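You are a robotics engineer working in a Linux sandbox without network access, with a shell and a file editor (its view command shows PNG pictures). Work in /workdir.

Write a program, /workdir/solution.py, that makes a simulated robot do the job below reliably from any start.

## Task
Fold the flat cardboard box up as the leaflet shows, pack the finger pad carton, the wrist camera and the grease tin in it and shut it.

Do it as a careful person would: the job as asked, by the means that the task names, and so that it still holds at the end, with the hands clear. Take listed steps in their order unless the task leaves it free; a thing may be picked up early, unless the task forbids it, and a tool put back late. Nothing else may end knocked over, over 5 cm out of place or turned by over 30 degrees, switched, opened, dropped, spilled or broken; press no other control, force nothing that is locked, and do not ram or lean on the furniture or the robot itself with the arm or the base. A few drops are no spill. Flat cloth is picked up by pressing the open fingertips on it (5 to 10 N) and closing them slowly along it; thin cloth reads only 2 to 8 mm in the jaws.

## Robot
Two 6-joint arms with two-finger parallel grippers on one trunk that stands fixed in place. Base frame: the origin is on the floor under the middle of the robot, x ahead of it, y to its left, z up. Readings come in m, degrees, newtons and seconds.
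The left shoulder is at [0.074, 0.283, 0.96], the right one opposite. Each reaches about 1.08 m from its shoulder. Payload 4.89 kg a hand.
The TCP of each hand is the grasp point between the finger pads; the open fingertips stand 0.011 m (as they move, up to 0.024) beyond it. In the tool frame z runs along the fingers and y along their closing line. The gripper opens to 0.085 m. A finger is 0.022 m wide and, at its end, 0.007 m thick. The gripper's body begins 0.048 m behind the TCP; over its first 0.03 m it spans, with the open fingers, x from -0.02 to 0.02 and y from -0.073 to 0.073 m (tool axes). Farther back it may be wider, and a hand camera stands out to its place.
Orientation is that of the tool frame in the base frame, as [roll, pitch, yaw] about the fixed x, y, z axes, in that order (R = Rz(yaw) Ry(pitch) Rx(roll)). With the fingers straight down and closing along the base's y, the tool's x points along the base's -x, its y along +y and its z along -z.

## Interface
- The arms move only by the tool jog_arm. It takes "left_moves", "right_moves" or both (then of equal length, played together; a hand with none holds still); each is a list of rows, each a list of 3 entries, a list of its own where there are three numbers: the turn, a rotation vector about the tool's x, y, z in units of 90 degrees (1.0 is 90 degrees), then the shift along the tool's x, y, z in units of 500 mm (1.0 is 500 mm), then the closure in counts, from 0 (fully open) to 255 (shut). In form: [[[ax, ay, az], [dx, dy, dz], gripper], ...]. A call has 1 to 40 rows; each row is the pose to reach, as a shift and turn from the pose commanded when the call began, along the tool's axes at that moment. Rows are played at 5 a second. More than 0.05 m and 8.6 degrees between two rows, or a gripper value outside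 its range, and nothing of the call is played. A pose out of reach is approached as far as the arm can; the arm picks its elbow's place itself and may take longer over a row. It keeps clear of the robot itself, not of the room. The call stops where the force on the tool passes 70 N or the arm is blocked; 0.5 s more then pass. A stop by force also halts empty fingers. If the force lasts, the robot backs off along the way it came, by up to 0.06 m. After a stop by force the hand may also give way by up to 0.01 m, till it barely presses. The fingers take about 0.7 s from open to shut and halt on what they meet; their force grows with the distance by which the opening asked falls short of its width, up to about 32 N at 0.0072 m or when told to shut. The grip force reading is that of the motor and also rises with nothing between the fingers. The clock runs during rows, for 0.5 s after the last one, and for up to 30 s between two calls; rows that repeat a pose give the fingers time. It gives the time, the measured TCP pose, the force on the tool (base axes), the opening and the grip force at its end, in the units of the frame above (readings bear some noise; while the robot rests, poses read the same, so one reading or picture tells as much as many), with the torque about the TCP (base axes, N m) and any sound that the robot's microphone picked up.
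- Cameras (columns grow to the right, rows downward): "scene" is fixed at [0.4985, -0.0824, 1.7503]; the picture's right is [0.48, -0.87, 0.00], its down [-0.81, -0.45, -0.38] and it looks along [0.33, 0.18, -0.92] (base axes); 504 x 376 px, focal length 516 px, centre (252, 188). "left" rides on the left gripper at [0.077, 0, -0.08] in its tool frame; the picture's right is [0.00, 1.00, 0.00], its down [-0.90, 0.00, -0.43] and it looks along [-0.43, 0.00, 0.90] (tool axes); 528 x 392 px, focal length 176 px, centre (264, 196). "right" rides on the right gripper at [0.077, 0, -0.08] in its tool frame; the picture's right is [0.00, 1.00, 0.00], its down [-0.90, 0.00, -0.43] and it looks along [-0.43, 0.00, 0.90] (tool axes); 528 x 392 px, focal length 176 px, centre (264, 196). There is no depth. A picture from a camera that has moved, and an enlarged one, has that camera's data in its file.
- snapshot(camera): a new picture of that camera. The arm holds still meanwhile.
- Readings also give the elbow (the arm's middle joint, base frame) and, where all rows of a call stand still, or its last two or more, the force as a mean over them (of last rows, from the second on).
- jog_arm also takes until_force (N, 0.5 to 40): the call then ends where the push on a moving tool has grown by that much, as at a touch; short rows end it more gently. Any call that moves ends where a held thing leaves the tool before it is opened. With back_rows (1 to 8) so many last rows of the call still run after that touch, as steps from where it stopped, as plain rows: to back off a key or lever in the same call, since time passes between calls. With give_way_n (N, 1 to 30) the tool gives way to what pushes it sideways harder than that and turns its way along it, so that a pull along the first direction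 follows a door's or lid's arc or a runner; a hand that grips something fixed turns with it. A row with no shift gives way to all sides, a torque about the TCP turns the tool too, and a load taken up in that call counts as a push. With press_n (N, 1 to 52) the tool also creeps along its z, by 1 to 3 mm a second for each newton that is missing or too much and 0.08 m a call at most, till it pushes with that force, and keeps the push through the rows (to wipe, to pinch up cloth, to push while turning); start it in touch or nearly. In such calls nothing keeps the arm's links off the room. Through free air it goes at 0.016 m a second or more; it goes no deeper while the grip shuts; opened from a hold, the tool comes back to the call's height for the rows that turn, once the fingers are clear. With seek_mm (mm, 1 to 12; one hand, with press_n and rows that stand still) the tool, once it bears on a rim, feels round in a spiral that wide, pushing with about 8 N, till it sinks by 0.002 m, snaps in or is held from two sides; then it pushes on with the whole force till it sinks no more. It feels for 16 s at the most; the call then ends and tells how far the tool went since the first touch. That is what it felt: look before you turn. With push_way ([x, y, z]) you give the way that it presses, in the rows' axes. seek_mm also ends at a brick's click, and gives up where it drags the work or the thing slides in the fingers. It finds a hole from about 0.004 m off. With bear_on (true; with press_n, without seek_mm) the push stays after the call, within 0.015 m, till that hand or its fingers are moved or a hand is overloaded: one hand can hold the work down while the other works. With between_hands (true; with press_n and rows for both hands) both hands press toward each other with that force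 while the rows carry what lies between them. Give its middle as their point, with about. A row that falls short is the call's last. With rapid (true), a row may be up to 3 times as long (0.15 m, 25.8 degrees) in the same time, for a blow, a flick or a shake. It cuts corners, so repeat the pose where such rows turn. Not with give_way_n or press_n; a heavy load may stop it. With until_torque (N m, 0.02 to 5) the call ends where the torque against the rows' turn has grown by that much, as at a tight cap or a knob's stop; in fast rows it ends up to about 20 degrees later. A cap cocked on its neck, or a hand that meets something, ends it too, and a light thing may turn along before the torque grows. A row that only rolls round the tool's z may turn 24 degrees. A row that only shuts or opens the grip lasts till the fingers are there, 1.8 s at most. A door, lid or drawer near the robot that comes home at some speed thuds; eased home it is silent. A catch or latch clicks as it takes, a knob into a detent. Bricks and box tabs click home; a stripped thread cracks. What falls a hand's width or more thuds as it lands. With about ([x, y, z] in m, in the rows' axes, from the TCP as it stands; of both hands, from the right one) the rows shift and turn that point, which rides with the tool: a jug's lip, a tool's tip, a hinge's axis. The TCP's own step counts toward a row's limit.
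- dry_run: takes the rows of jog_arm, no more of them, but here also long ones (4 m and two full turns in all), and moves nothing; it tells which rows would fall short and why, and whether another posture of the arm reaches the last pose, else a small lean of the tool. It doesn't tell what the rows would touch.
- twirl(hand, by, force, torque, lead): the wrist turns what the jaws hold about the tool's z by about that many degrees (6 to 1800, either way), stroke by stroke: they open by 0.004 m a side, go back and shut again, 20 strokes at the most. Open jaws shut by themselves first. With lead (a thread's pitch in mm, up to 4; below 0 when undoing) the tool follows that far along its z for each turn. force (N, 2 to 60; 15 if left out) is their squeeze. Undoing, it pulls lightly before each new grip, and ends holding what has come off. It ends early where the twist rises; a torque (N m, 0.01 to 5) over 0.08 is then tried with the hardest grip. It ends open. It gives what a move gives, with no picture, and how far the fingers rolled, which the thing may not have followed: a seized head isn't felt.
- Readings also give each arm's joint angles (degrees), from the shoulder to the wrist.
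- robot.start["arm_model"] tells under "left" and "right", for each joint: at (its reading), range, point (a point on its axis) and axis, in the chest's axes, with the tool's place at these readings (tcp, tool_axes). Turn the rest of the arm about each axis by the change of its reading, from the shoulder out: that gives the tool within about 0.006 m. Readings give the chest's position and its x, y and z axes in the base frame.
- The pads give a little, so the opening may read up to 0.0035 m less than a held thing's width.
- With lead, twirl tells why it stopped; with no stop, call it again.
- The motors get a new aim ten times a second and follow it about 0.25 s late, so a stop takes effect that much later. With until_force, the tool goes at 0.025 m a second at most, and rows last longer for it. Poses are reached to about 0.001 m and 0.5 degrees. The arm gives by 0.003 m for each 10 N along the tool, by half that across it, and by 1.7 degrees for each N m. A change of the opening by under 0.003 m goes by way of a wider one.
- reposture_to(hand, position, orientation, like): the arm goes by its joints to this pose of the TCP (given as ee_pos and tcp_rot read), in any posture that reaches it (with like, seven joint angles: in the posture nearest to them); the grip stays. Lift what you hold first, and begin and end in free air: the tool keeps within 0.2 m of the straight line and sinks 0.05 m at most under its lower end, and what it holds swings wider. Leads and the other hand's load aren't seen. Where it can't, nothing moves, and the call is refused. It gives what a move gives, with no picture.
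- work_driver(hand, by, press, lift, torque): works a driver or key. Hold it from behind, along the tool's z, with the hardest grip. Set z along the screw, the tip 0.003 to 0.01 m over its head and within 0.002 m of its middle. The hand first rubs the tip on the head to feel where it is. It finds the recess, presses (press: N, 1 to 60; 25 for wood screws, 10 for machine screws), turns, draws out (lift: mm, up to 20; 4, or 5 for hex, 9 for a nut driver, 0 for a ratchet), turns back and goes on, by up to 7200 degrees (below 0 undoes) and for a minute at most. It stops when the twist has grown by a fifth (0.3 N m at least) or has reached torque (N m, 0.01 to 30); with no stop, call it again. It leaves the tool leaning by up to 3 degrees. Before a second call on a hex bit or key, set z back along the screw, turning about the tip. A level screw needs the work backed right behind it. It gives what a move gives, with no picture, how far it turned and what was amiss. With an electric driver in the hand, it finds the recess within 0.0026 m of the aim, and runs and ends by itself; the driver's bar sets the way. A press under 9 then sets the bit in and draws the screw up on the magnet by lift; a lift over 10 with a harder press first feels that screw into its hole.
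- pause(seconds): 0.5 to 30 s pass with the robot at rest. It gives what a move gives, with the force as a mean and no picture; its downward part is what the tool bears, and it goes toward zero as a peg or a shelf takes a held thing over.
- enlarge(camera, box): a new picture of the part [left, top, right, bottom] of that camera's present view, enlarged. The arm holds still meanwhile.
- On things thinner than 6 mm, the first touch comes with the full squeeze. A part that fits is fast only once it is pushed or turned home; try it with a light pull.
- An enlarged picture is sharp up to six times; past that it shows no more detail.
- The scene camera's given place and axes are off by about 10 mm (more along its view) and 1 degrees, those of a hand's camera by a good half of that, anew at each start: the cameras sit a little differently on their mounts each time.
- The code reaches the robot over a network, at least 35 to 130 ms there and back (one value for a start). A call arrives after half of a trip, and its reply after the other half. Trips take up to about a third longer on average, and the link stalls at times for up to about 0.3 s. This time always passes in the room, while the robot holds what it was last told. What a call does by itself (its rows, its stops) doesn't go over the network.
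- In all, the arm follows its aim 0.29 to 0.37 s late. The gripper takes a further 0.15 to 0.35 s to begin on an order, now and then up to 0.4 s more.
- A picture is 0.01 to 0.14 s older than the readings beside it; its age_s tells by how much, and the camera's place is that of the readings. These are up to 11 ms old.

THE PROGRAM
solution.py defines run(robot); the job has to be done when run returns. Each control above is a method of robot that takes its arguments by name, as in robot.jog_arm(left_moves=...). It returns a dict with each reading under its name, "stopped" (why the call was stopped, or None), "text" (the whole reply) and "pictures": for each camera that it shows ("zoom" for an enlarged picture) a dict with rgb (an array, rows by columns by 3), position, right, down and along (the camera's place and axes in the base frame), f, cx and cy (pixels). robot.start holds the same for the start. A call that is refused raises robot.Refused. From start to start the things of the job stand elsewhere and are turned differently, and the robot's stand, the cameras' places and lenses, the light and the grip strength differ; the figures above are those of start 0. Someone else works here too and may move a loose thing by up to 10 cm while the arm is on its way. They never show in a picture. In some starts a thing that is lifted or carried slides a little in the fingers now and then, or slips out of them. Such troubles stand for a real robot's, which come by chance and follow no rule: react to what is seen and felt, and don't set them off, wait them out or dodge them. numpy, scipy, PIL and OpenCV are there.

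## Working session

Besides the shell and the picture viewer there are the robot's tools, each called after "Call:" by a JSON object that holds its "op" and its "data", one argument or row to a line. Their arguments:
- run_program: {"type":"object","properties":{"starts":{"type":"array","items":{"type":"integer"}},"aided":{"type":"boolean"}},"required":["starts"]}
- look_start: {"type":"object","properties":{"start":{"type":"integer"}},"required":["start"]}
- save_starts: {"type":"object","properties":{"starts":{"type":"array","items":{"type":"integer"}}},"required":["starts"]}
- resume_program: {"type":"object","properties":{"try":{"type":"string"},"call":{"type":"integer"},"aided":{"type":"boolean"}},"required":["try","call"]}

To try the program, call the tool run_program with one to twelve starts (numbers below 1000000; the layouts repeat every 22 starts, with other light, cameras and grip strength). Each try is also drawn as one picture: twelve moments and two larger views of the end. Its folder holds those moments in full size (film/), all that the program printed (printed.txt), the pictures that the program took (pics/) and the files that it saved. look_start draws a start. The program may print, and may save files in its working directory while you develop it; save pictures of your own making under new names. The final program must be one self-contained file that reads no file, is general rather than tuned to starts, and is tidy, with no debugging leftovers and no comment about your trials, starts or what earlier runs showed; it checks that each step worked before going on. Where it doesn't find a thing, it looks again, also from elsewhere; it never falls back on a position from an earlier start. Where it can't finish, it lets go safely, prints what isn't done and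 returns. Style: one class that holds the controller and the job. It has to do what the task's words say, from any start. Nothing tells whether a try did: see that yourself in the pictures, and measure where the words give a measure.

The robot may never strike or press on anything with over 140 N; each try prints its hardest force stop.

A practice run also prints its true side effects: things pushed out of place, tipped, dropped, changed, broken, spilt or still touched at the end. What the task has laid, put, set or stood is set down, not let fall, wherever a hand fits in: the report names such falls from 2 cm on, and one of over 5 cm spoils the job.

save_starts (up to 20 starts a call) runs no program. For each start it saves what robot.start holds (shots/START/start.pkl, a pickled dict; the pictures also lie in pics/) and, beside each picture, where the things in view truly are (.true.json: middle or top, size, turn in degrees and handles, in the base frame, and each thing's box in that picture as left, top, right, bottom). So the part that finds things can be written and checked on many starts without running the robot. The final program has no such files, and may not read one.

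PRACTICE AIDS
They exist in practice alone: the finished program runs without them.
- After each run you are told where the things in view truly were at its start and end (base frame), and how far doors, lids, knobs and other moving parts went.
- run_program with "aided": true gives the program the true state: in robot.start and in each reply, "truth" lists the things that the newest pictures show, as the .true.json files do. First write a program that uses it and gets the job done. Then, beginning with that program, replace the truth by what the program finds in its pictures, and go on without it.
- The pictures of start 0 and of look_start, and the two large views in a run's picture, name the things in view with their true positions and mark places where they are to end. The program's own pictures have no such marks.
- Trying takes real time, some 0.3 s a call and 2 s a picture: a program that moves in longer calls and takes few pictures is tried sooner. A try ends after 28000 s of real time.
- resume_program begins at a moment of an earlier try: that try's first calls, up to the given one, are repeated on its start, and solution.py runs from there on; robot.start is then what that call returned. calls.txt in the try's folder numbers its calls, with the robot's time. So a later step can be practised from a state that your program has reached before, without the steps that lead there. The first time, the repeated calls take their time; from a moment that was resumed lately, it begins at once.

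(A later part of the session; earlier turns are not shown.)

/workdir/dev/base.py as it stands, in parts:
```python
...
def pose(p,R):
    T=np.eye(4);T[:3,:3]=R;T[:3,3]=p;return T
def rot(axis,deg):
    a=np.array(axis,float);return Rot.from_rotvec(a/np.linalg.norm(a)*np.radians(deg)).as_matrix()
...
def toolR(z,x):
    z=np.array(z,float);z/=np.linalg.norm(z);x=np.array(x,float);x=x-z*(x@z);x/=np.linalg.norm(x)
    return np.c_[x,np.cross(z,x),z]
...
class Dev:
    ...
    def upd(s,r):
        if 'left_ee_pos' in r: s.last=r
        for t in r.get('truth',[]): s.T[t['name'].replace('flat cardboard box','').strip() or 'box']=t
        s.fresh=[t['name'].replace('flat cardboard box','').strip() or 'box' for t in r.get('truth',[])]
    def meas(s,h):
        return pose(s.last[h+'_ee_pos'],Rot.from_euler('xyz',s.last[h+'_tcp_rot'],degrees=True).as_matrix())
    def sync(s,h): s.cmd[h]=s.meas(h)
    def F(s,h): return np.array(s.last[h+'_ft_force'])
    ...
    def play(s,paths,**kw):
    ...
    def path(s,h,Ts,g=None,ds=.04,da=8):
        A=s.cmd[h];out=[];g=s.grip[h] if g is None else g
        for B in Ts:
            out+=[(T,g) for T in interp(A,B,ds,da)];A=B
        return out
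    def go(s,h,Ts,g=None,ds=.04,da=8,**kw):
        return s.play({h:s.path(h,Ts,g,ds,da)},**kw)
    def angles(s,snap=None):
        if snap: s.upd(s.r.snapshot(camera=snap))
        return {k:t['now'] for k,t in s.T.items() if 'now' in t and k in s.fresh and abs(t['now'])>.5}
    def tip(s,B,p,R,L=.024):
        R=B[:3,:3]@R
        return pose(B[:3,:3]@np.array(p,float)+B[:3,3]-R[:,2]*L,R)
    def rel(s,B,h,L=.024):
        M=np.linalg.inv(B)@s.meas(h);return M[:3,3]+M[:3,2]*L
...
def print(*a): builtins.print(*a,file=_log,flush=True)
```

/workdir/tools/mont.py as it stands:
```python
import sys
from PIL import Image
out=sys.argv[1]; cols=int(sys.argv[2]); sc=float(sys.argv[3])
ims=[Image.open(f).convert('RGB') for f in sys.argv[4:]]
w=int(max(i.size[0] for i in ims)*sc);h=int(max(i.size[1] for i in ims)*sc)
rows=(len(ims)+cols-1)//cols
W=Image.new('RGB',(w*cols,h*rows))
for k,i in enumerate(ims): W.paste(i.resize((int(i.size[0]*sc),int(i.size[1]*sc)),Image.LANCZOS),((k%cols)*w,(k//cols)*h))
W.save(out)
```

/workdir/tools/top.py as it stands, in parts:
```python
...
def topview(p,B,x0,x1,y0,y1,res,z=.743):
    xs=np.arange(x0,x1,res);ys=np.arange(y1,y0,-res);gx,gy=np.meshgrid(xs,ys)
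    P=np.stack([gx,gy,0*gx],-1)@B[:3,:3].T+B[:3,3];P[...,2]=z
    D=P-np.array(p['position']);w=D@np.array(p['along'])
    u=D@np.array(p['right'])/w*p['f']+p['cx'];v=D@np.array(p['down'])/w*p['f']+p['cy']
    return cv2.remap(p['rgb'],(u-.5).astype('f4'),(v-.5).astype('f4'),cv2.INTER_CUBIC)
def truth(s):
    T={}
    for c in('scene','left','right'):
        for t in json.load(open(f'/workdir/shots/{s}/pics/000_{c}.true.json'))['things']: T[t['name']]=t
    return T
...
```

View /tmp/a.png

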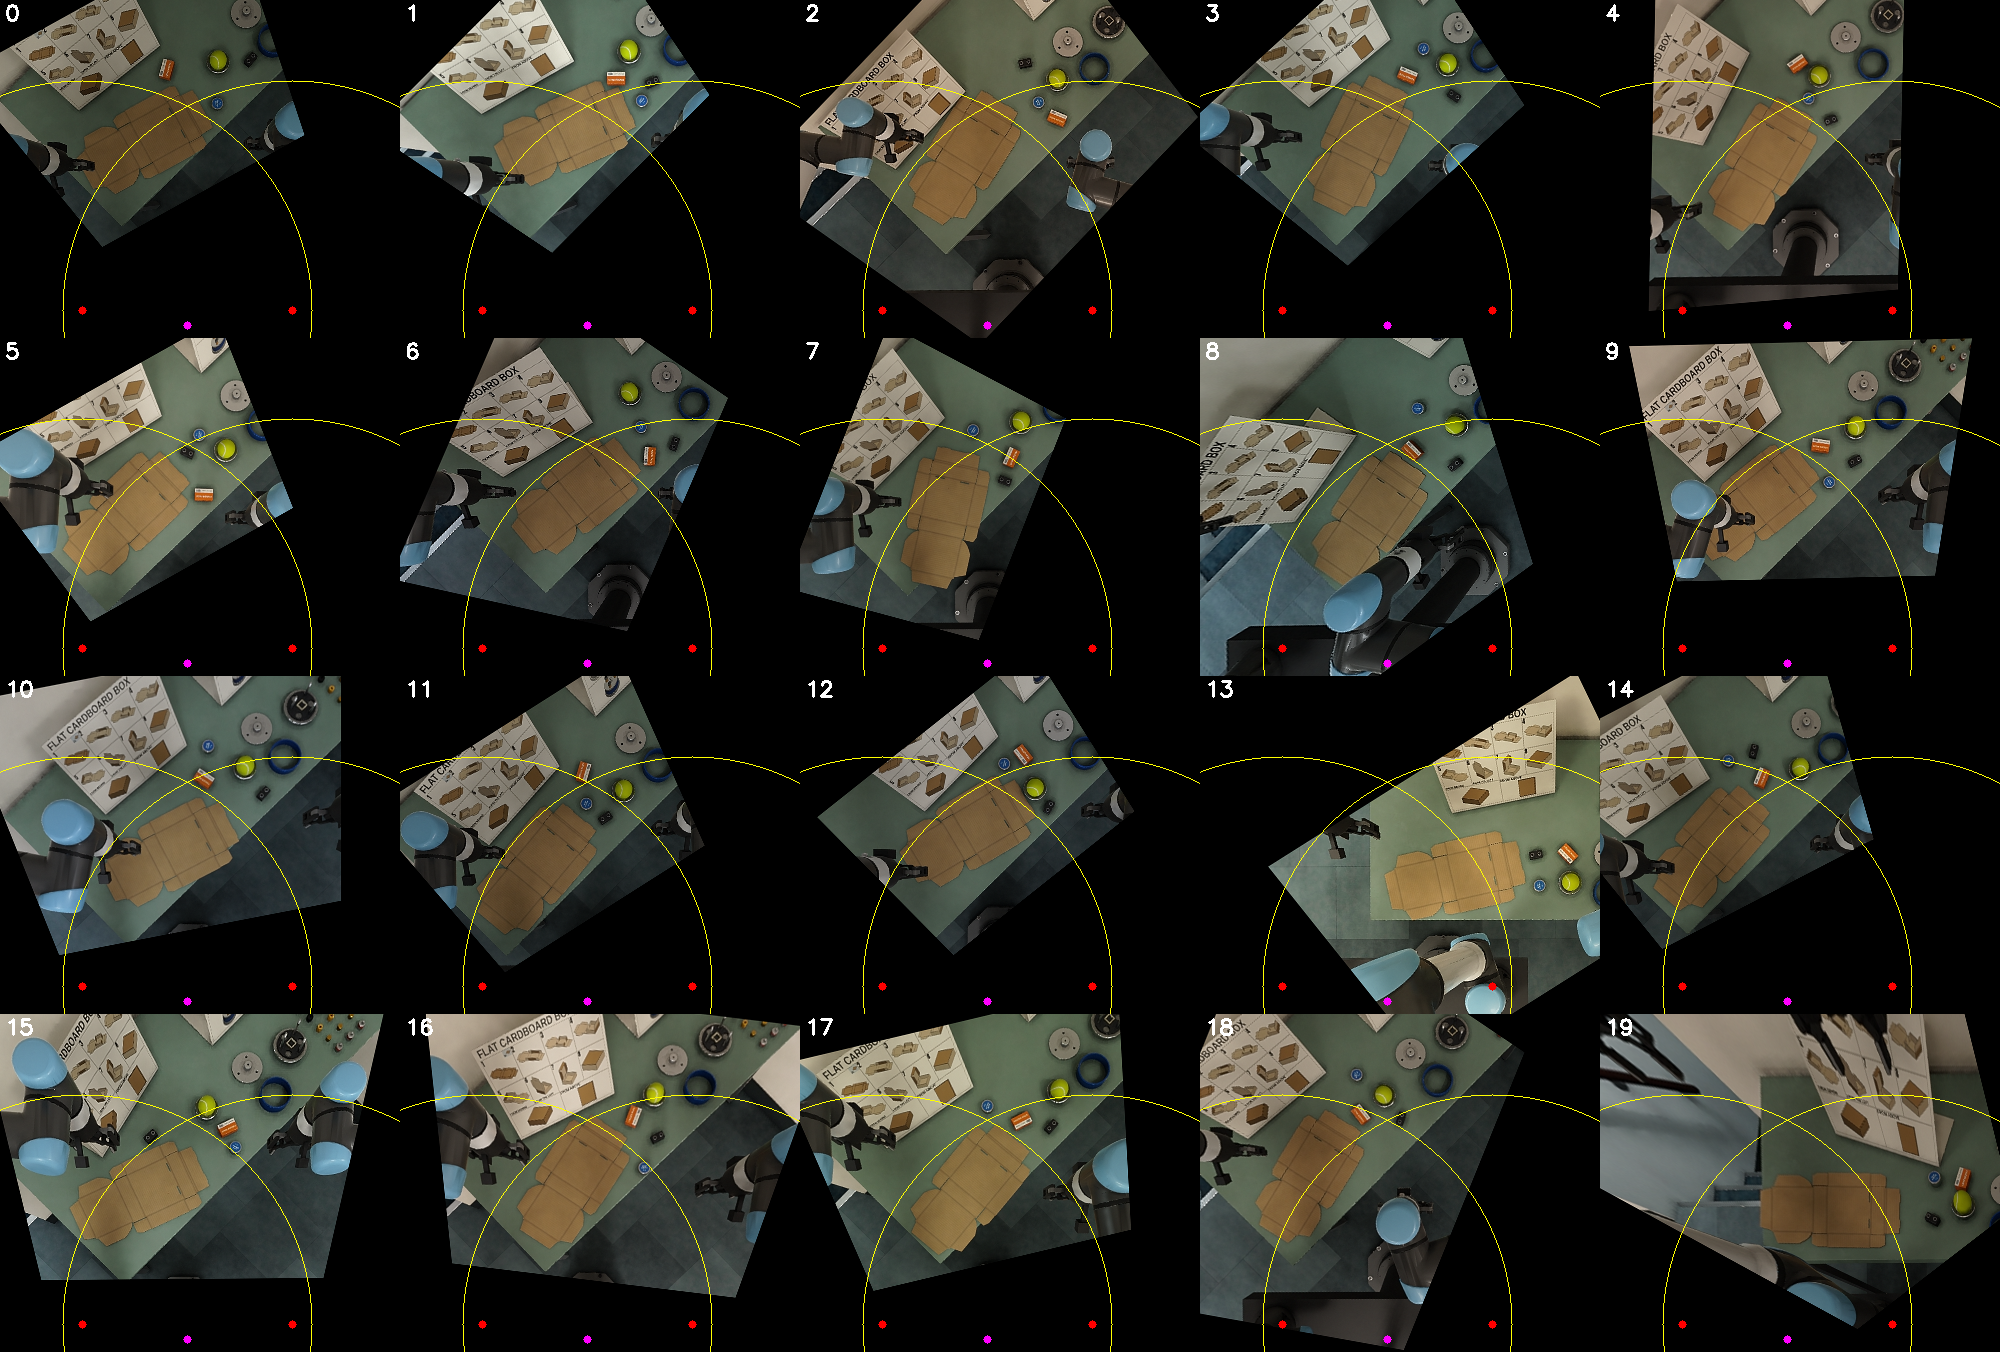

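```bash
cd /workdir; cat > /tmp/g.py <<'E'
import sys;sys.path.insert(0,'tools')
from top import *
from scipy.spatial.transform import Rotation as Rot
# mean true geometry over starts
acc={}
for s in range(20):
    T=truth(s);b=T['flat cardboard box'];c=np.array(b['centre'])
    far=[t for n,t in T.items() if n.endswith(('box lid','lid flap','back wall','inner wall'))]
    v=sum((np.array(t['centre'])-c)*(-1 if 'inner' in t['name'] else 1) for t in far);a=np.arctan2(v[1],v[0])-np.pi/2
    R=Rot.from_euler('z',a).as_matrix()
    for n,t in T.items():
        if 'pivot' in t: acc.setdefault(n[19:],[]).append(np.r_[(R.T@(np.array(t['centre'])-c))[:2],(R.T@(np.array(t['pivot'])-c))[:2]])
    if s==0: B=np.eye(4);B[:3,:3]=R;B[:3,3]=c
for n,v in acc.items(): print(n,len(v),np.round(np.mean(v,0)*1000,1))
out=[]
for k,(x0,x1,y0,y1) in ((7,(-.17,.17,-.23,0.0)),(8,(-.17,.17,0.06,.37))):
    p=json.load(open(f'runs/002_start0/pics/00{k}_zoom.json'));p['rgb']=cv2.imread(f'runs/002_start0/pics/00{k}_zoom.png')
    B2=B.copy()
    im=topview(p,B2,x0,x1,y0,y1,.0003);im=cv2.convertScaleAbs(im,alpha=1.8)
    for x in np.arange(-.16,.161,.02):
        u=int((x-x0)/.0003);cv2.line(im,(u,0),(u,12),(255,255,255));cv2.putText(im,'%d'%round(x*1000),(u-12,26),0,.4,(255,255,255))
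    for y in np.arange(-.22,.37,.02):
        v=int((y1-y)/.0003);cv2.line(im,(0,v),(12,v),(255,255,255));cv2.putText(im,'%d'%round(y*1000),(14,v+4),0,.4,(255,255,255))
    out.append(im)
cv2.imwrite('/tmp/a.png',np.vstack(out[::-1]))
E
python3 /tmp/g.py
```

```text
lid 20 [-0.000e+00  2.214e+02  1.000e-01  1.397e+02]
lid flap 16 [-0.000e+00  3.247e+02  1.000e-01  3.025e+02]
left lid wing 16 [-107.6  224.8  -87.   221.3]
right lid wing 20 [107.7 224.7  86.9 221.5]
back wall 20 [1.000e-01 1.133e+02 1.000e-01 8.650e+01]
left back ear 19 [-118.   112.4 -118.6   83.2]
right back ear 20 [118.  112.6 118.8  83.3]
left front ear 15 [-117.9 -112.6 -118.7  -83.2]
left side 16 [-118.    -0.   -91.3   -0. ]
inner wall 5 [ 2.000e-01 -1.728e+02  1.000e-01 -1.465e+02]
right side 19 [ 1.182e+02 -1.000e-01  9.170e+01  1.000e-01]
right front ear 10 [ 117.9 -112.6  118.9  -83.1]
front wall 4 [   0.6 -113.4    0.5  -86.5]
wall top 3 [   0.6 -143.1    0.5 -139.9]
```

View /tmp/a.png

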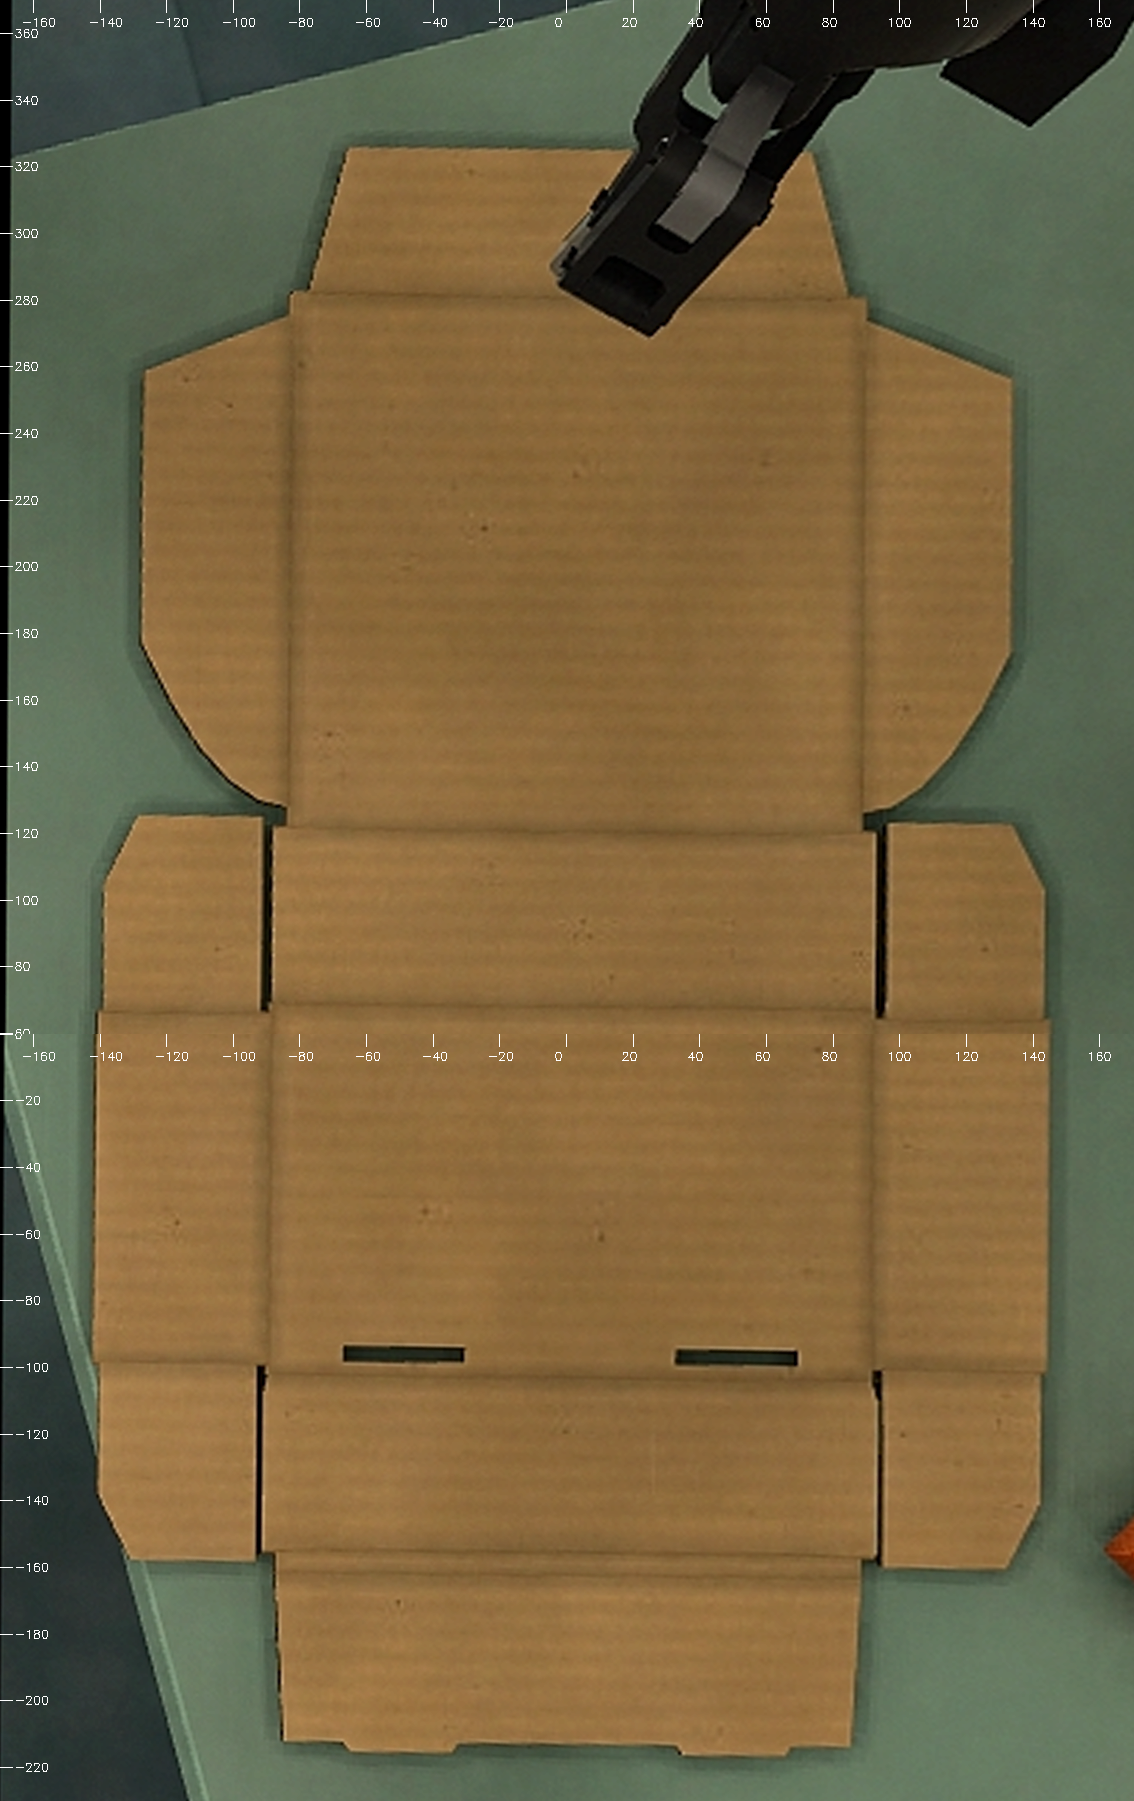

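```bash
cd /workdir
cat > dev/ops.py <<'E'
def ext(w): return .0105+np.sqrt(.05706**2-(.0375-(.085-w)/2)**2)-.043-.0003
class Ops(Dev):
    def setB(s):
        s.upd(s.r.snapshot(camera='scene'))
        T=s.T;c=np.array(T['box']['centre']);
        if 'left side' in s.fresh and 'right side' in s.fresh:
            v=np.array(T['right side']['pivot'])-np.array(T['left side']['pivot']);a=np.degrees(np.arctan2(v[1],v[0]))
        else: a=T['box']['yaw']
        s.B=pose([c[0],c[1],.74],rot(Z,a));print('box',c,round(a,1),T['box']['tilt'],s.angles())
    def P(s,p,R,off=(0,0),w=0):
        "pose with the tip point (offset off in tool x,y) at p"
        p=np.array(p,float)-R@np.array([off[0],off[1],0])
        return s.tip(s.B,p,R,ext(w))
    def here(s,h,w=0): return s.rel(s.B,h,ext(w))
    def Fb(s,h): return s.B[:3,:3].T@s.F(h)
    def up(s,h,z=.13,g=None):
        T=s.cmd[h].copy();T[2,3]=max(T[2,3],.74+z+.02);s.go(h,[T],g);s.sync(h)
    def q7(s,h,T):
        b=np.array([.06,.42 if h=='left' else -.42]);r=T[:2,3]-b
        x=T[:2,0];return np.degrees(np.arctan2(-r[0]*x[1]+r[1]*x[0],-r@x))
    def travel(s,h,T,g=None,z=.13):
        s.up(h,z);A=s.cmd[h];H=T.copy();H[2,3]=max(.76+z,T[2,3])
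        a,b=s.q7(h,A),s.q7(h,H);Ts=[]
        if abs(a-b)>150:
            M=pose((A[:3,3]+H[:3,3])/2,np.eye(3));r=M[:3,3]-[.06,.42 if h=='left' else -.42,0];r[2]=0
            M[:3,:3]=toolR(-Z,rot(Z,(a+b)/2)@-r);Ts=[M]
        s.go(h,Ts+[H],g);s.sync(h);s.go(h,[T],g,ds=.025);s.sync(h);s.go(h,[T]*2);s.sync(h)
    def hold(s,h,p,R,f=30,z=.13):
        s.travel(h,s.P([p[0],p[1],.012],R),255,z)
        s.go(h,[s.P([p[0],p[1],-.002],R)],ds=.002,until_force=4)
        s.play({h:[(s.cmd[h],255)]*6},press_n=f,bear_on=True);print('hold',h,s.here(h),s.Fb(h))
    def lift(s,h,O,u,L,R,amax=40,push=8,z=.13):
        O=np.array(O,float);u=np.array(u,float);off=(0,-.007*np.sign(R[:,1]@u))
        s.travel(h,s.P(O+u*(L+.008)+Z*.008,R,off),255,z)
        s.go(h,[s.P(O+u*(L+.008)-Z*.004,R,off)],ds=.002,until_force=3);z0=s.here(h)[2];print('table',z0,s.Fb(h))
        z0=max(z0,-.001)
        s.go(h,[s.P(O+u*(L+.008)+Z*(z0-O[2]+.0006),R,off)]*2);print(' ',s.here(h),s.Fb(h))
        s.go(h,[s.P(O+u*(L-.008)+Z*(z0-O[2]+.0006),R,off)],ds=.001,until_force=4);print(' edge',s.here(h),s.Fb(h))
        way=(R.T@-u).tolist();C=s.cmd[h];U=s.B[:3,:3]@u
        s.play({h:[(C,255)]*3},press_n=push,push_way=way);print(' press',s.here(h),s.Fb(h))
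        C=s.cmd[h];rows=[]
        for t in np.radians(np.linspace(0,amax,21)):
            T=C.copy();T[:3,3]+=-U*L*(1-np.cos(t))+Z*L*np.sin(t);rows.append((T,255))
        s.play({h:rows},press_n=push,push_way=way);print(' lifted',s.here(h),s.Fb(h),s.angles(h))
        T=s.cmd[h].copy();T[:3,3]+=U*(L*(1-np.cos(t))+.012)-Z*.003;s.go(h,[T],ds=.008);s.sync(h);print(' released',s.angles(h))
    def sweep(s,h,O,u,L,R,a0,a1,tilt=25,r=.04,back=True):
        O=np.array(O,float);u=np.array(u,float);off=(0,-.007*np.sign(R[:,1]@u));ax=np.cross(Z,u)
        Rt=rot(ax,tilt)@R;zt=-Rt[:,2]
        def at(a):
            t=np.radians(a);d=np.cos(t)*u+np.sin(t)*Z;n=-np.sin(t)*u+np.cos(t)*Z
            if a<90-tilt: p=O+d*L-n*.0015-zt*(L-r)*min(1,(.3+a/60))
            else: p=O+d*r-n*.0015
            if p[2]<.0145*np.sin(np.radians(tilt))+.001: p=p+zt*(.0145*np.sin(np.radians(tilt))+.001-p[2])/zt[2]
            return p
        s.go(h,[s.P(at(a0)+u*.012,Rt,off)],ds=.01);s.sync(h)
        for lo,hi in ((a0,50),(50,100),(100,a1)):
            s.go(h,[s.P(at(a)-u*(.0007 if a<50 else 0),Rt,off) for a in np.linspace(lo,hi,int((hi-lo)/4)+2)]);print(' sweep',hi,s.here(h),s.Fb(h),s.angles(h))
        if back:
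            s.go(h,[s.P(at(a),Rt,off) for a in np.linspace(a1,75,10)]+[s.P(at(75)+u*.015+Z*.02,Rt,off)]);s.sync(h);print(' rest',s.angles(h))
E
cat > dev/e4.py <<'E'
def run(robot):
    d=Ops(robot);d.setB()
    RY=toolR(-Z,Y);Ry=toolR(-Z,-Y)
    d.hold('left',[.03,.03],RY)
    d.lift('right',[-.0915,-.03,.0015],-X,.053,Ry)
    d.sweep('right',[-.0915,-.03,.0015],-X,.053,Ry,12,160)
    d.travel('right',d.P([-.15,-.2,.15],Ry))
    d.travel('left',d.P([.1,.15,.15],RY))
    d.setB()
    d.hold('right',[-.03,-.03],Ry)
    d.lift('left',[.0915,.03,.0015],X,.053,RY)
    d.sweep('left',[.0915,.03,.0015],X,.053,RY,12,160)
    d.travel('left',d.P([.1,.15,.15],RY))
    d.travel('right',d.P([-.15,-.2,.15],Ry))
    d.setB()
E
cat dev/base.py dev/ops.py dev/e4.py > solution.py
```

```text
(no output)
```

Call:
{"op": "run_program", "data": {
  "starts": [17],
  "aided": true
}}

```text
start 17: the program ran to its end; ended at 117 s after 73 calls; force stops 0; side effects: none; picture: runs/007_start17/film.png
truly, at the start (base frame, m): flat cardboard box middle [0.655, 0.044, 0.741], turned 50.0 degrees; finger pad carton middle [0.868, -0.116, 0.75], turned -63.0 degrees; flat cardboard box inside top [0.654, 0.045, 0.743], turned 50.0 degrees; wrist camera middle [0.845, -0.232, 0.749], turned -42.0 degrees; grease tin middle [0.924, 0.017, 0.749], turned 163.0 degrees; flat cardboard box right back ear middle [0.645, 0.207, 0.741], turned to 0.0 degrees (shut 90.0, open 0.0); flat cardboard box right lid wing middle [0.552, 0.271, 0.741], turned to 0.0 degrees (shut 90.0, open 0.0); flat cardboard box right side middle [0.731, 0.135, 0.741], turned to 0.0 degrees (shut 90.0, open 0.0); box leaflet middle [0.965, 0.3, 0.873], turned -55.0 degrees; flat cardboard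 box back wall middle [0.568, 0.117, 0.741], turned to -0.0 degrees (shut 90.0, open 0.0); flat cardboard box left front ear middle [0.665, -0.118, 0.741], turned to -0.0 degrees (shut 90.0, open 0.0); flat cardboard box lid middle [0.485, 0.187, 0.741], turned to 0.0 degrees (shut 90.0, open 0.0); flat cardboard box left side middle [0.579, -0.046, 0.741], turned to -0.0 degrees (shut 90.0, open 0.0); flat cardboard box lid flap middle [0.406, 0.253, 0.741], turned to 0.0 degrees (shut 90.0, open 0.0); flat cardboard box left back ear middle [0.493, 0.026, 0.741], turned to 0.0 degrees (shut 90.0, open 0.0); flat cardboard box right front ear middle [0.817, 0.062, 0.741], turned to -0.0 degrees (shut 90.0, open 0.0)
truly, at the end (base frame, m): flat cardboard box middle [0.657, 0.045, 0.741], turned 50.0 degrees; finger pad carton middle [0.868, -0.116, 0.75], turned -63.0 degrees; flat cardboard box inside top [0.656, 0.046, 0.743], turned 50.0 degrees; wrist camera middle [0.845, -0.232, 0.749], turned -42.0 degrees; grease tin middle [0.924, 0.017, 0.749], turned 163.0 degrees; flat cardboard box right back ear middle [0.646, 0.208, 0.742], turned to 0.1 degrees (shut 90.0, open 0.0); flat cardboard box right lid wing middle [0.553, 0.271, 0.742], turned to 0.0 degrees (shut 90.0, open 0.0); flat cardboard box left front ear middle [0.668, -0.118, 0.742], turned to 0.0 degrees (shut 90.0, open 0.0); flat cardboard box back wall middle [0.57, 0.117, 0.742], turned to 0.0 degrees (shut 90.0, open 0.0); flat cardboard box lid middle [0.487, 0.186, 0.742], turned to -0.0 degrees (shut 90.0, open 0.0); flat cardboard box right side middle [0.733, 0.136, 0.742], turned to 0.0 degrees (shut 90.0, open 0.0); flat cardboard box inner wall middle [0.79, -0.065, 0.742], turned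 to -0.0 degrees (shut 90.0, open 0.0); flat cardboard box wall top middle [0.767, -0.047, 0.742], turned to -0.0 degrees (shut 90.0, open 0.0); flat cardboard box front wall middle [0.744, -0.027, 0.742], turned to 0.0 degrees (shut 90.0, open 0.0); flat cardboard box lid flap middle [0.407, 0.252, 0.741], turned to 0.0 degrees (shut 90.0, open 0.0); flat cardboard box left side middle [0.581, -0.046, 0.742], turned to 0.1 degrees (shut 90.0, open 0.0)
truly, parts that move: flat cardboard box right back ear turns from 90 (shut) to 0 (open) degrees: 0 at the start, 0 to 0.1 on the way, 0.1 at the end; flat cardboard box right lid wing turns from 90 (shut) to 0 (open) degrees: 0 at the start, 0 to 0 on the way, 0 at the end; flat cardboard box right side turns from 90 (shut) to 0 (open) degrees: 0 at the start, 0 to 0.6 on the way, 0 at the end; flat cardboard box back wall turns from 90 (shut) to 0 (open) degrees: -0 at the start, -0 to 0.1 on the way, 0 at the end; flat cardboard box left front ear turns from 90 (shut) to 0 (open) degrees: -0 at the start, -0 to -0 on the way, 0 at the end; flat cardboard box lid turns from 90 (shut) to 0 (open) degrees: 0 at the start, -0.1 to 0 on the way, -0 at the end; flat cardboard box left side turns from 90 (shut) to 0 (open) degrees: -0 at the start, -0 to 0.6 on the way, 0.1 at the end; flat cardboard box lid flap turns from 90 (shut) to 0 (open) degrees: 0 at the start, 0 to 0 on the way, 0 at the end
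```

```bash
cd /workdir; d=$(ls -d runs/* | tail -1); cat $d/log.txt | cut -c1-220
```

```text
box [0.655 0.044 0.741] 49.9 0 {}
STOP stopped in row 7 (left hand): the force on the tool changed by as much as was asked; the commanded pose now lies on the row's line, as far along as the tool got
hold left [0.0291 0.0298 0.0022] [-3.0356  9.3427 31.7   ]
table -0.002840144045146528 [0.0885 0.2054 0.7   ]
  [-0.159  -0.0305 -0.    ] [-0.0644  0.0765 -0.7   ]
STOP stopped in row 13 (right hand): the force on the tool changed by as much as was asked; the commanded pose now lies on the row's line, as far along as the tool got
 edge [-0.1495 -0.03   -0.0006] [-2.0896  0.4621  0.2   ]
 press [-0.149  -0.03   -0.0004] [-5.5872 -1.4397 -1.5   ]
 lifted [-0.1154 -0.0303  0.0338] [-0.4752  0.2534 -0.3   ] {}
 released {}
 sweep 50 [-0.1272 -0.0294  0.0273] [-0.2294 -0.1933  0.2   ] {}
 sweep 100 [-0.0922 -0.0297  0.0386] [-0.4468 -0.2458 -0.1   ] {}
 sweep 160 [-0.0606 -0.0301  0.0144] [-0.1245 -0.6281  0.3   ] {}
 rest {}
box [0.656 0.045 0.741] 50.3 0 {}
STOP stopped in row 7 (right hand): the force on the tool changed by as much as was asked; the commanded pose now lies on the row's line, as far along as the tool got
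hold right [-0.0303 -0.0298  0.0024] [-8.5208  3.0651 29.2   ]
STOP stopped in row 7 (left hand): the force on the tool changed by as much as was asked; the commanded pose now lies on the row's line, as far along as the tool got
table -0.00014014404514649248 [ 0.614  -0.2702  1.3   ]
  [0.1594 0.0305 0.0005] [-0.5256 -0.3062  0.2   ]
STOP stopped in row 13 (left hand): the force on the tool changed by as much as was asked; the commanded pose now lies on the row's line, as far along as the tool got
 edge [0.1505 0.0305 0.0008] [ 2.4822 -0.799   0.1   ]
 press [0.1499 0.0305 0.0004] [8.105  0.0982 0.6   ]
 lifted [0.1103 0.0299 0.0347] [-0.4372 -0.8825  1.1   ] {}
 released {}
 sweep 50 [0.1277 0.0294 0.0261] [-0.1294 -0.6271  0.4   ] {}
 sweep 100 [0.092  0.0295 0.0386] [-0.7548  0.2833 -0.5   ] {}
 sweep 160 [0.0607 0.0295 0.0137] [-0.1277  0.1539 -0.6   ] {}
 rest {}
box [0.657 0.045 0.741] 50.1 0 {}
```

```bash
cd /workdir; sed -n 36,50p runs/007_start17/calls.txt; cat > dev/e5.py <<'E'
def run(robot):
    d=Ops(robot);d.setB()
    RY=toolR(-Z,Y);Ry=toolR(-Z,-Y)
    d.hold('right',[-.04,-.06],Ry)
    h='left';O=np.array([.0915,.05,.0015]);u=X;L=.053
    for name,R,w,off,push in (('pad',rot(Y,4)@RY,.085,(0,.0425),8),('xface',toolR(-Z,X),0,(-.011,0),8),('back',RY,0,(0,-.007),14)):
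        if name!='xface': off=(0,off[1]*np.sign(R[:,1]@u))
        g=0 if w else 255
        P=lambda p:d.P(p,R,off,w)
        d.travel(h,P(O+u*(L+.008)+Z*.008),g,.05)
        d.go(h,[P(O+u*(L+.008)-Z*.004)],ds=.002,until_force=3)
        def here():
            M=np.linalg.inv(d.B)@d.meas(h);return M[:3,3]+M[:3,:3]@np.array([off[0],off[1],ext(w)])
        z0=here()[2];print(name,'table',here(),d.Fb(h))
        d.go(h,[P(O+u*(L+.008)+Z*(z0-O[2]+.0004))]*2)
        d.go(h,[P(O+u*(L-.008)+Z*(z0-O[2]+.0004))],ds=.001,until_force=4);print(' edge',here(),d.Fb(h))
        way=(R.T@-u).tolist();U=d.B[:3,:3]@u
        d.play({h:[(d.cmd[h],g)]*4},press_n=push,push_way=way);print(' press',here(),d.Fb(h))
        if name=='pad':
            robot.snapshot(camera='right');robot.enlarge(camera='left',box=[330,250,528,392])
        for k in range(5):
            rows=[]
            for j in range(4):
                T=d.cmd[h].copy();T[2,3]+=.0005*(j+1);rows.append((T,g))
            d.play({h:rows},press_n=push,push_way=way);print(' up',here(),d.Fb(h),d.angles(h))
        T=d.cmd[h].copy();T[:3,3]+=U*.012;d.go(h,[T],ds=.008);d.sync(h);print(' released',d.angles(h))
E
cat dev/base.py dev/ops.py dev/e5.py > solution.py
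```

```text
36 60.8 s jog_arm
37 60.9 s snapshot
38 61.8 s jog_arm
39 63.7 s jog_arm
40 65.4 s jog_arm
41 66.5 s jog_arm
42 68.7 s jog_arm
43 70.6 s jog_arm
44 72.4 s jog_arm
45 74.0 s jog_arm
46 75.7 s jog_arm
47 76.8 s jog_arm
48 79.0 s jog_arm
49 80.2 s jog_arm
50 83.3 s jog_arm
```

Call:
{"op": "resume_program", "data": {
  "try": "007_start17",
  "call": 42,
  "aided": true
}}

```text
start 17: the program ran to its end; ended at 147 s after 69 calls; force stops 0; side effects: spares mailer is still touched; picture: runs/008_start17/film.png
truly, at the start (base frame, m): flat cardboard box middle [0.655, 0.044, 0.741], turned 50.0 degrees; finger pad carton middle [0.868, -0.116, 0.75], turned -63.0 degrees; flat cardboard box inside top [0.654, 0.045, 0.743], turned 50.0 degrees; wrist camera middle [0.845, -0.232, 0.749], turned -42.0 degrees; grease tin middle [0.924, 0.017, 0.749], turned 163.0 degrees; flat cardboard box right back ear middle [0.645, 0.207, 0.741], turned to 0.0 degrees (shut 90.0, open 0.0); flat cardboard box right lid wing middle [0.552, 0.271, 0.741], turned to 0.0 degrees (shut 90.0, open 0.0); flat cardboard box right side middle [0.731, 0.135, 0.741], turned to 0.0 degrees (shut 90.0, open 0.0); box leaflet middle [0.965, 0.3, 0.873], turned -55.0 degrees; flat cardboard box back wall middle [0.568, 0.117, 0.741], turned to -0.0 degrees (shut 90.0, open 0.0); flat cardboard box left front ear middle [0.665, -0.118, 0.741], turned to -0.0 degrees (shut 90.0, open 0.0); flat cardboard box lid middle [0.485, 0.187, 0.741], turned to 0.0 degrees (shut 90.0, open 0.0); flat cardboard box left side middle [0.579, -0.046, 0.741], turned to -0.0 degrees (shut 90.0, open 0.0); flat cardboard box lid flap middle [0.406, 0.253, 0.741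], turned to 0.0 degrees (shut 90.0, open 0.0); flat cardboard box left back ear middle [0.493, 0.026, 0.741], turned to 0.0 degrees (shut 90.0, open 0.0); flat cardboard box right front ear middle [0.817, 0.062, 0.741], turned to -0.0 degrees (shut 90.0, open 0.0)
truly, at the end (base frame, m): flat cardboard box middle [0.656, 0.043, 0.741], turned 51.0 degrees; finger pad carton middle [0.868, -0.116, 0.75], turned -63.0 degrees; flat cardboard box inside top [0.655, 0.044, 0.743], turned 51.0 degrees; wrist camera middle [0.845, -0.232, 0.749], turned -42.0 degrees; grease tin middle [0.924, 0.017, 0.749], turned 163.0 degrees; flat cardboard box right side middle [0.73, 0.136, 0.741], turned to -0.0 degrees (shut 90.0, open 0.0); flat cardboard box front wall middle [0.745, -0.027, 0.742], turned to 0.0 degrees (shut 90.0, open 0.0); flat cardboard box right back ear middle [0.642, 0.206, 0.742], turned to 0.1 degrees (shut 90.0, open 0.0); flat cardboard box wall top middle [0.768, -0.046, 0.742], turned to -0.0 degrees (shut 90.0, open 0.0); flat cardboard box left front ear middle [0.671, -0.119, 0.742], turned to 0.0 degrees (shut 90.0, open 0.0); flat cardboard box left side middle [0.582, -0.049, 0.742], turned to 0.1 degrees (shut 90.0, open 0.0); flat cardboard box inner wall middle [0.791, -0.064, 0.742], turned to -0.0 degrees (shut 90.0, open 0.0); flat cardboard box right front ear middle [0.818, 0.066, 0.741], turned to 0.0 degrees (shut 90.0, open 0.0); flat cardboard box back wall middle [0.567, 0.114, 0.741], turned to 0.0 degrees (shut 90.0, open 0.0); flat cardboard box right lid wing middle [0.547, 0.267, 0.742], turned to -0.0 degrees (shut 90.0, open 0.0); flat cardboard box left back ear middle [0.495, 0.021, 0.742], turned to 0.1 degrees (shut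 90.0, open 0.0)
truly, parts that move: flat cardboard box right back ear turns from 90 (shut) to 0 (open) degrees: 0 at the start, 0 to 0.1 on the way, 0.1 at the end; flat cardboard box right lid wing turns from 90 (shut) to 0 (open) degrees: 0 at the start, 0 to 0 on the way, -0 at the end; flat cardboard box right side turns from 90 (shut) to 0 (open) degrees: 0 at the start, 0 to 10.9 on the way, -0 at the end; flat cardboard box back wall turns from 90 (shut) to 0 (open) degrees: -0 at the start, -0 to 0.1 on the way, 0 at the end; flat cardboard box left front ear turns from 90 (shut) to 0 (open) degrees: -0 at the start, -0 to -0 on the way, 0 at the end; flat cardboard box lid turns from 90 (shut) to 0 (open) degrees: 0 at the start, -0.1 to 0 on the way, -0 at the end; flat cardboard box left side turns from 90 (shut) to 0 (open) degrees: -0 at the start, -0 to 0.5 on the way, 0.1 at the end; flat cardboard box lid flap turns from 90 (shut) to 0 (open) degrees: 0 at the start, 0 to 0 on the way, 0 at the end
```

```bash
cd /workdir; d=$(ls -d runs/* | tail -1); grep -v STOP $d/log.txt | cut -c1-220; ls $d/pics | head -30
```

```text
box [0.656 0.044 0.741] 50.1 0 {}
hold right [-0.0396 -0.06    0.0025] [-8.1216  2.8566 29.8   ]
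pad table [0.1526 0.0503 0.0008] [-0.063  -0.7043  1.9   ]
 edge [0.1452 0.0504 0.0015] [0.6139 0.513  0.8   ]
 press [0.1445 0.0504 0.0021] [6.9903 0.3683 0.5   ]
 up [0.1445 0.0506 0.0033] [ 7.6557  0.6637 -1.2   ] {'right side': 2.8}
 up [0.1441 0.0507 0.0052] [ 5.6563  2.1205 -2.5   ] {'right side': 5.0}
 up [0.1439 0.0506 0.0067] [ 6.8703  3.7867 -1.2   ] {'right side': 6.6}
 up [0.1436 0.0507 0.0087] [ 6.5792  1.328  -1.6   ] {'right side': 8.6}
 up [0.1433 0.0505 0.0106] [ 8.896   1.8306 -1.4   ] {'right side': 10.7}
 released {}
xface table [0.1526 0.0507 0.    ] [ 0.2828 -0.8062  0.7   ]
 edge [0.1452 0.0499 0.0005] [ 1.5884 -0.4971  0.1   ]
 press [0.1451 0.0502 0.0004] [8.5008 0.5881 0.    ]
 up [0.1448 0.0507 0.0022] [ 6.6456 -0.3108 -0.5   ] {'right side': 1.8}
 up [0.1446 0.0508 0.0039] [ 6.3501  0.3546 -0.6   ] {'right side': 3.9}
 up [0.1443 0.0506 0.0057] [ 7.1153  2.5579 -1.2   ] {'right side': 5.8}
 up [0.1439 0.0506 0.0073] [ 6.884   3.1466 -1.9   ] {'right side': 7.4}
 up [0.144  0.0507 0.009 ] [ 7.3707  3.032  -1.9   ] {'right side': 9.4}
 released {}
back table [ 0.1529  0.0497 -0.0001] [-1.0512  0.946   1.6   ]
 edge [ 0.1437  0.0504 -0.0001] [1.5105 0.2198 0.    ]
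 press [0.1416 0.0514 0.0002] [13.4287  1.7089 -0.3   ]
 up [0.1413 0.0517 0.0025] [11.9664  3.6146  0.8   ] {'right side': 2.8}
 up [0.1406 0.052  0.0044] [14.8707  5.1295  0.7   ] {'right side': 5.0}
 up [0.1401 0.0521 0.0062] [13.5652  4.8204 -0.4   ] {'right side': 6.8}
 up [0.1396 0.0521 0.0077] [12.7841  4.8193 -0.2   ] {'right side': 8.8}
 up [0.1391 0.0523 0.0096] [13.8995  3.7966 -0.9   ] {'right side': 10.9}
 released {}
054_scene.json
054_scene.png
073_right.json
073_right.png
074_zoom.json
074_zoom.png
076_left.json
076_left.png
078_left.json
078_left.png
080_left.json
080_left.png
083_left.json
083_left.png
085_left.json
085_left.png
087_left.json
087_left.png
100_left.json
100_left.png
102_left.json
102_left.png
104_left.json
104_left.png
106_left.json
106_left.png
109_left.json
109_left.png
111_left.json
111_left.png
```

```bash
cd /workdir; d=runs/008_start17/pics; python3 tools/mont.py /tmp/a.png 2 1.2 $d/073_right.png $d/074_zoom.png $d/087_left.png $d/109_left.png
```

```text
(no output)
```

View /tmp/a.png

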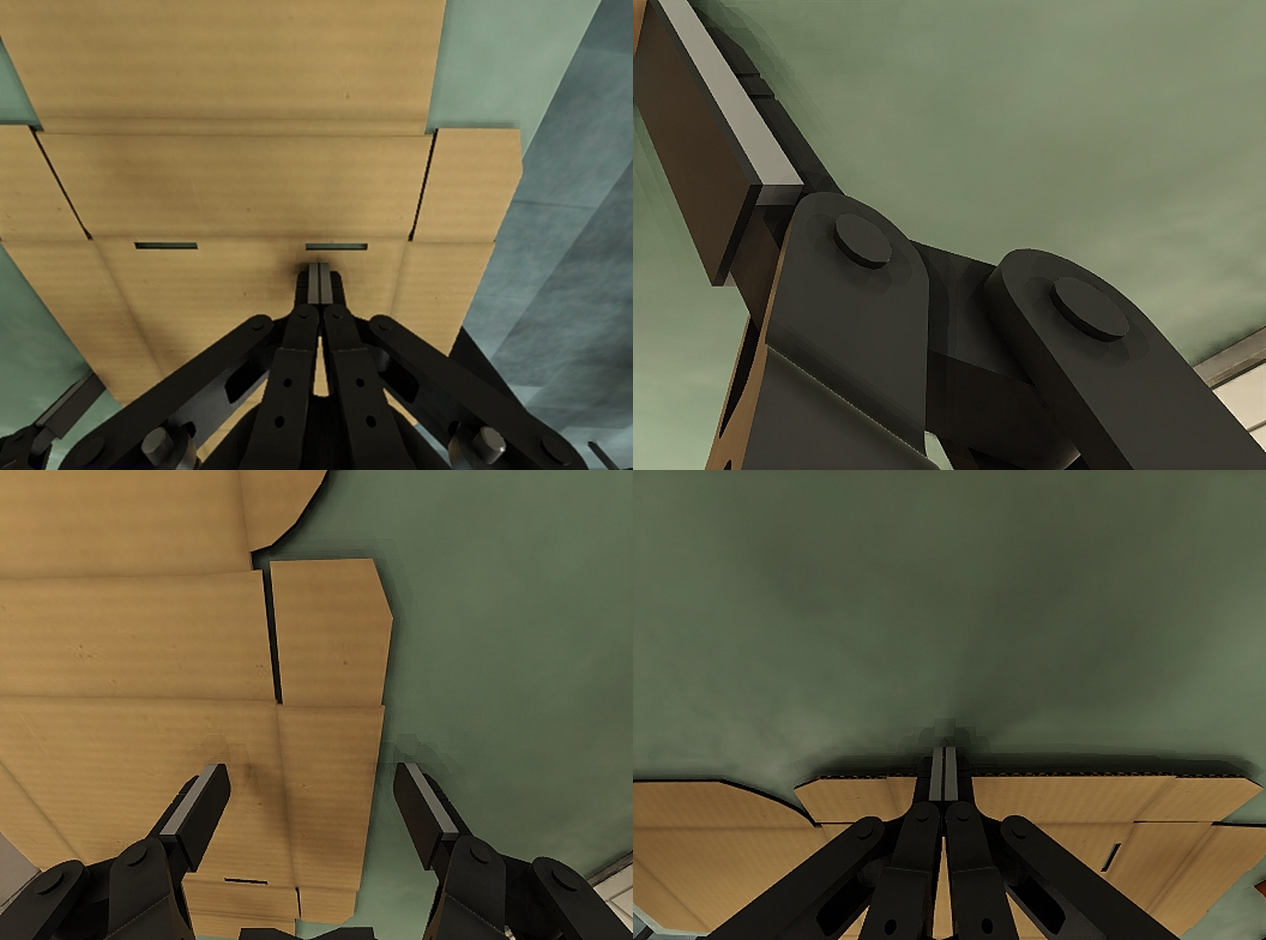

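```bash
cd /workdir
python3 - <<'E'
s=open('dev/ops.py').read()
a=s.index('    def lift(');b=s.index('    def sweep(')
s=s[:a]+'''    def lift(s,h,O,u,L,R,amax=40,push=9,z=.13,w=.085,step=1.):
        O=np.array(O,float);u=np.array(u,float);R=rot(np.cross(Z,u),4)@R;off=(0,w/2*np.sign(R[:,1]@u));g=(1-w/.085)*230
        P=lambda p:s.P(p,R,off,w)
        def here():
            M=np.linalg.inv(s.B)@s.meas(h);return M[:3,3]+M[:3,:3]@np.array([off[0],off[1],ext(w)])
        s.travel(h,P(O+u*(L+.008)+Z*.008),g,z)
        s.go(h,[P(O+u*(L+.008)-Z*.002)],ds=.002,until_force=3);z0=here()[2];print('table',z0,s.Fb(h))
        s.go(h,[P(O+u*(L+.008)+Z*(z0-O[2]+.0004))]*2)
        s.go(h,[P(O+u*(L-.008)+Z*(z0-O[2]+.0004))],ds=.001,until_force=4);print(' edge',here(),s.Fb(h))
        way=(R.T@-u).tolist();C=s.cmd[h];U=s.B[:3,:3]@u
        s.play({h:[(C,g)]*4},press_n=push,push_way=way);print(' press',here(),s.Fb(h))
        C=s.cmd[h];rows=[]
        for t in np.radians(np.linspace(0,amax,41)[1:]):
            T=C.copy();T[:3,3]+=-U*L*(1-np.cos(t))+Z*L*np.sin(t);rows.append((T,g))
        s.play({h:rows},press_n=push,push_way=way);print(' lifted',here(),s.Fb(h),s.angles(h))
        T=s.cmd[h].copy();T[:3,3]+=U*(L*(1-np.cos(t))+.012)-Z*.003;s.go(h,[T],ds=.008);s.sync(h);print(' released',s.angles(h))
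        T=s.cmd[h].copy();T[:3,3]+=Z*.02;s.go(h,[T]);s.go(h,[T],255)
'''+s[b:]
s=s.replace("s.go(h,[s.P(at(a0)+u*.012,Rt,off)],ds=.01)","s.go(h,[s.P(at(a0)+u*.015+Z*.035,Rt,off),s.P(at(a0)+u*.012,Rt,off)],ds=.01)")
s=s.replace("def ext(w): return .0105+np.sqrt(.05706**2-(.0375-(.085-w)/2)**2)-.043-.0003","def ext(w): return .011+(np.sqrt(.05706**2-(.0375-(.085-w)/2)**2)-.043)*.94")
open('dev/ops.py','w').write(s)
E
cat dev/base.py dev/ops.py dev/e4.py > solution.py
```

```text
(no output)
```

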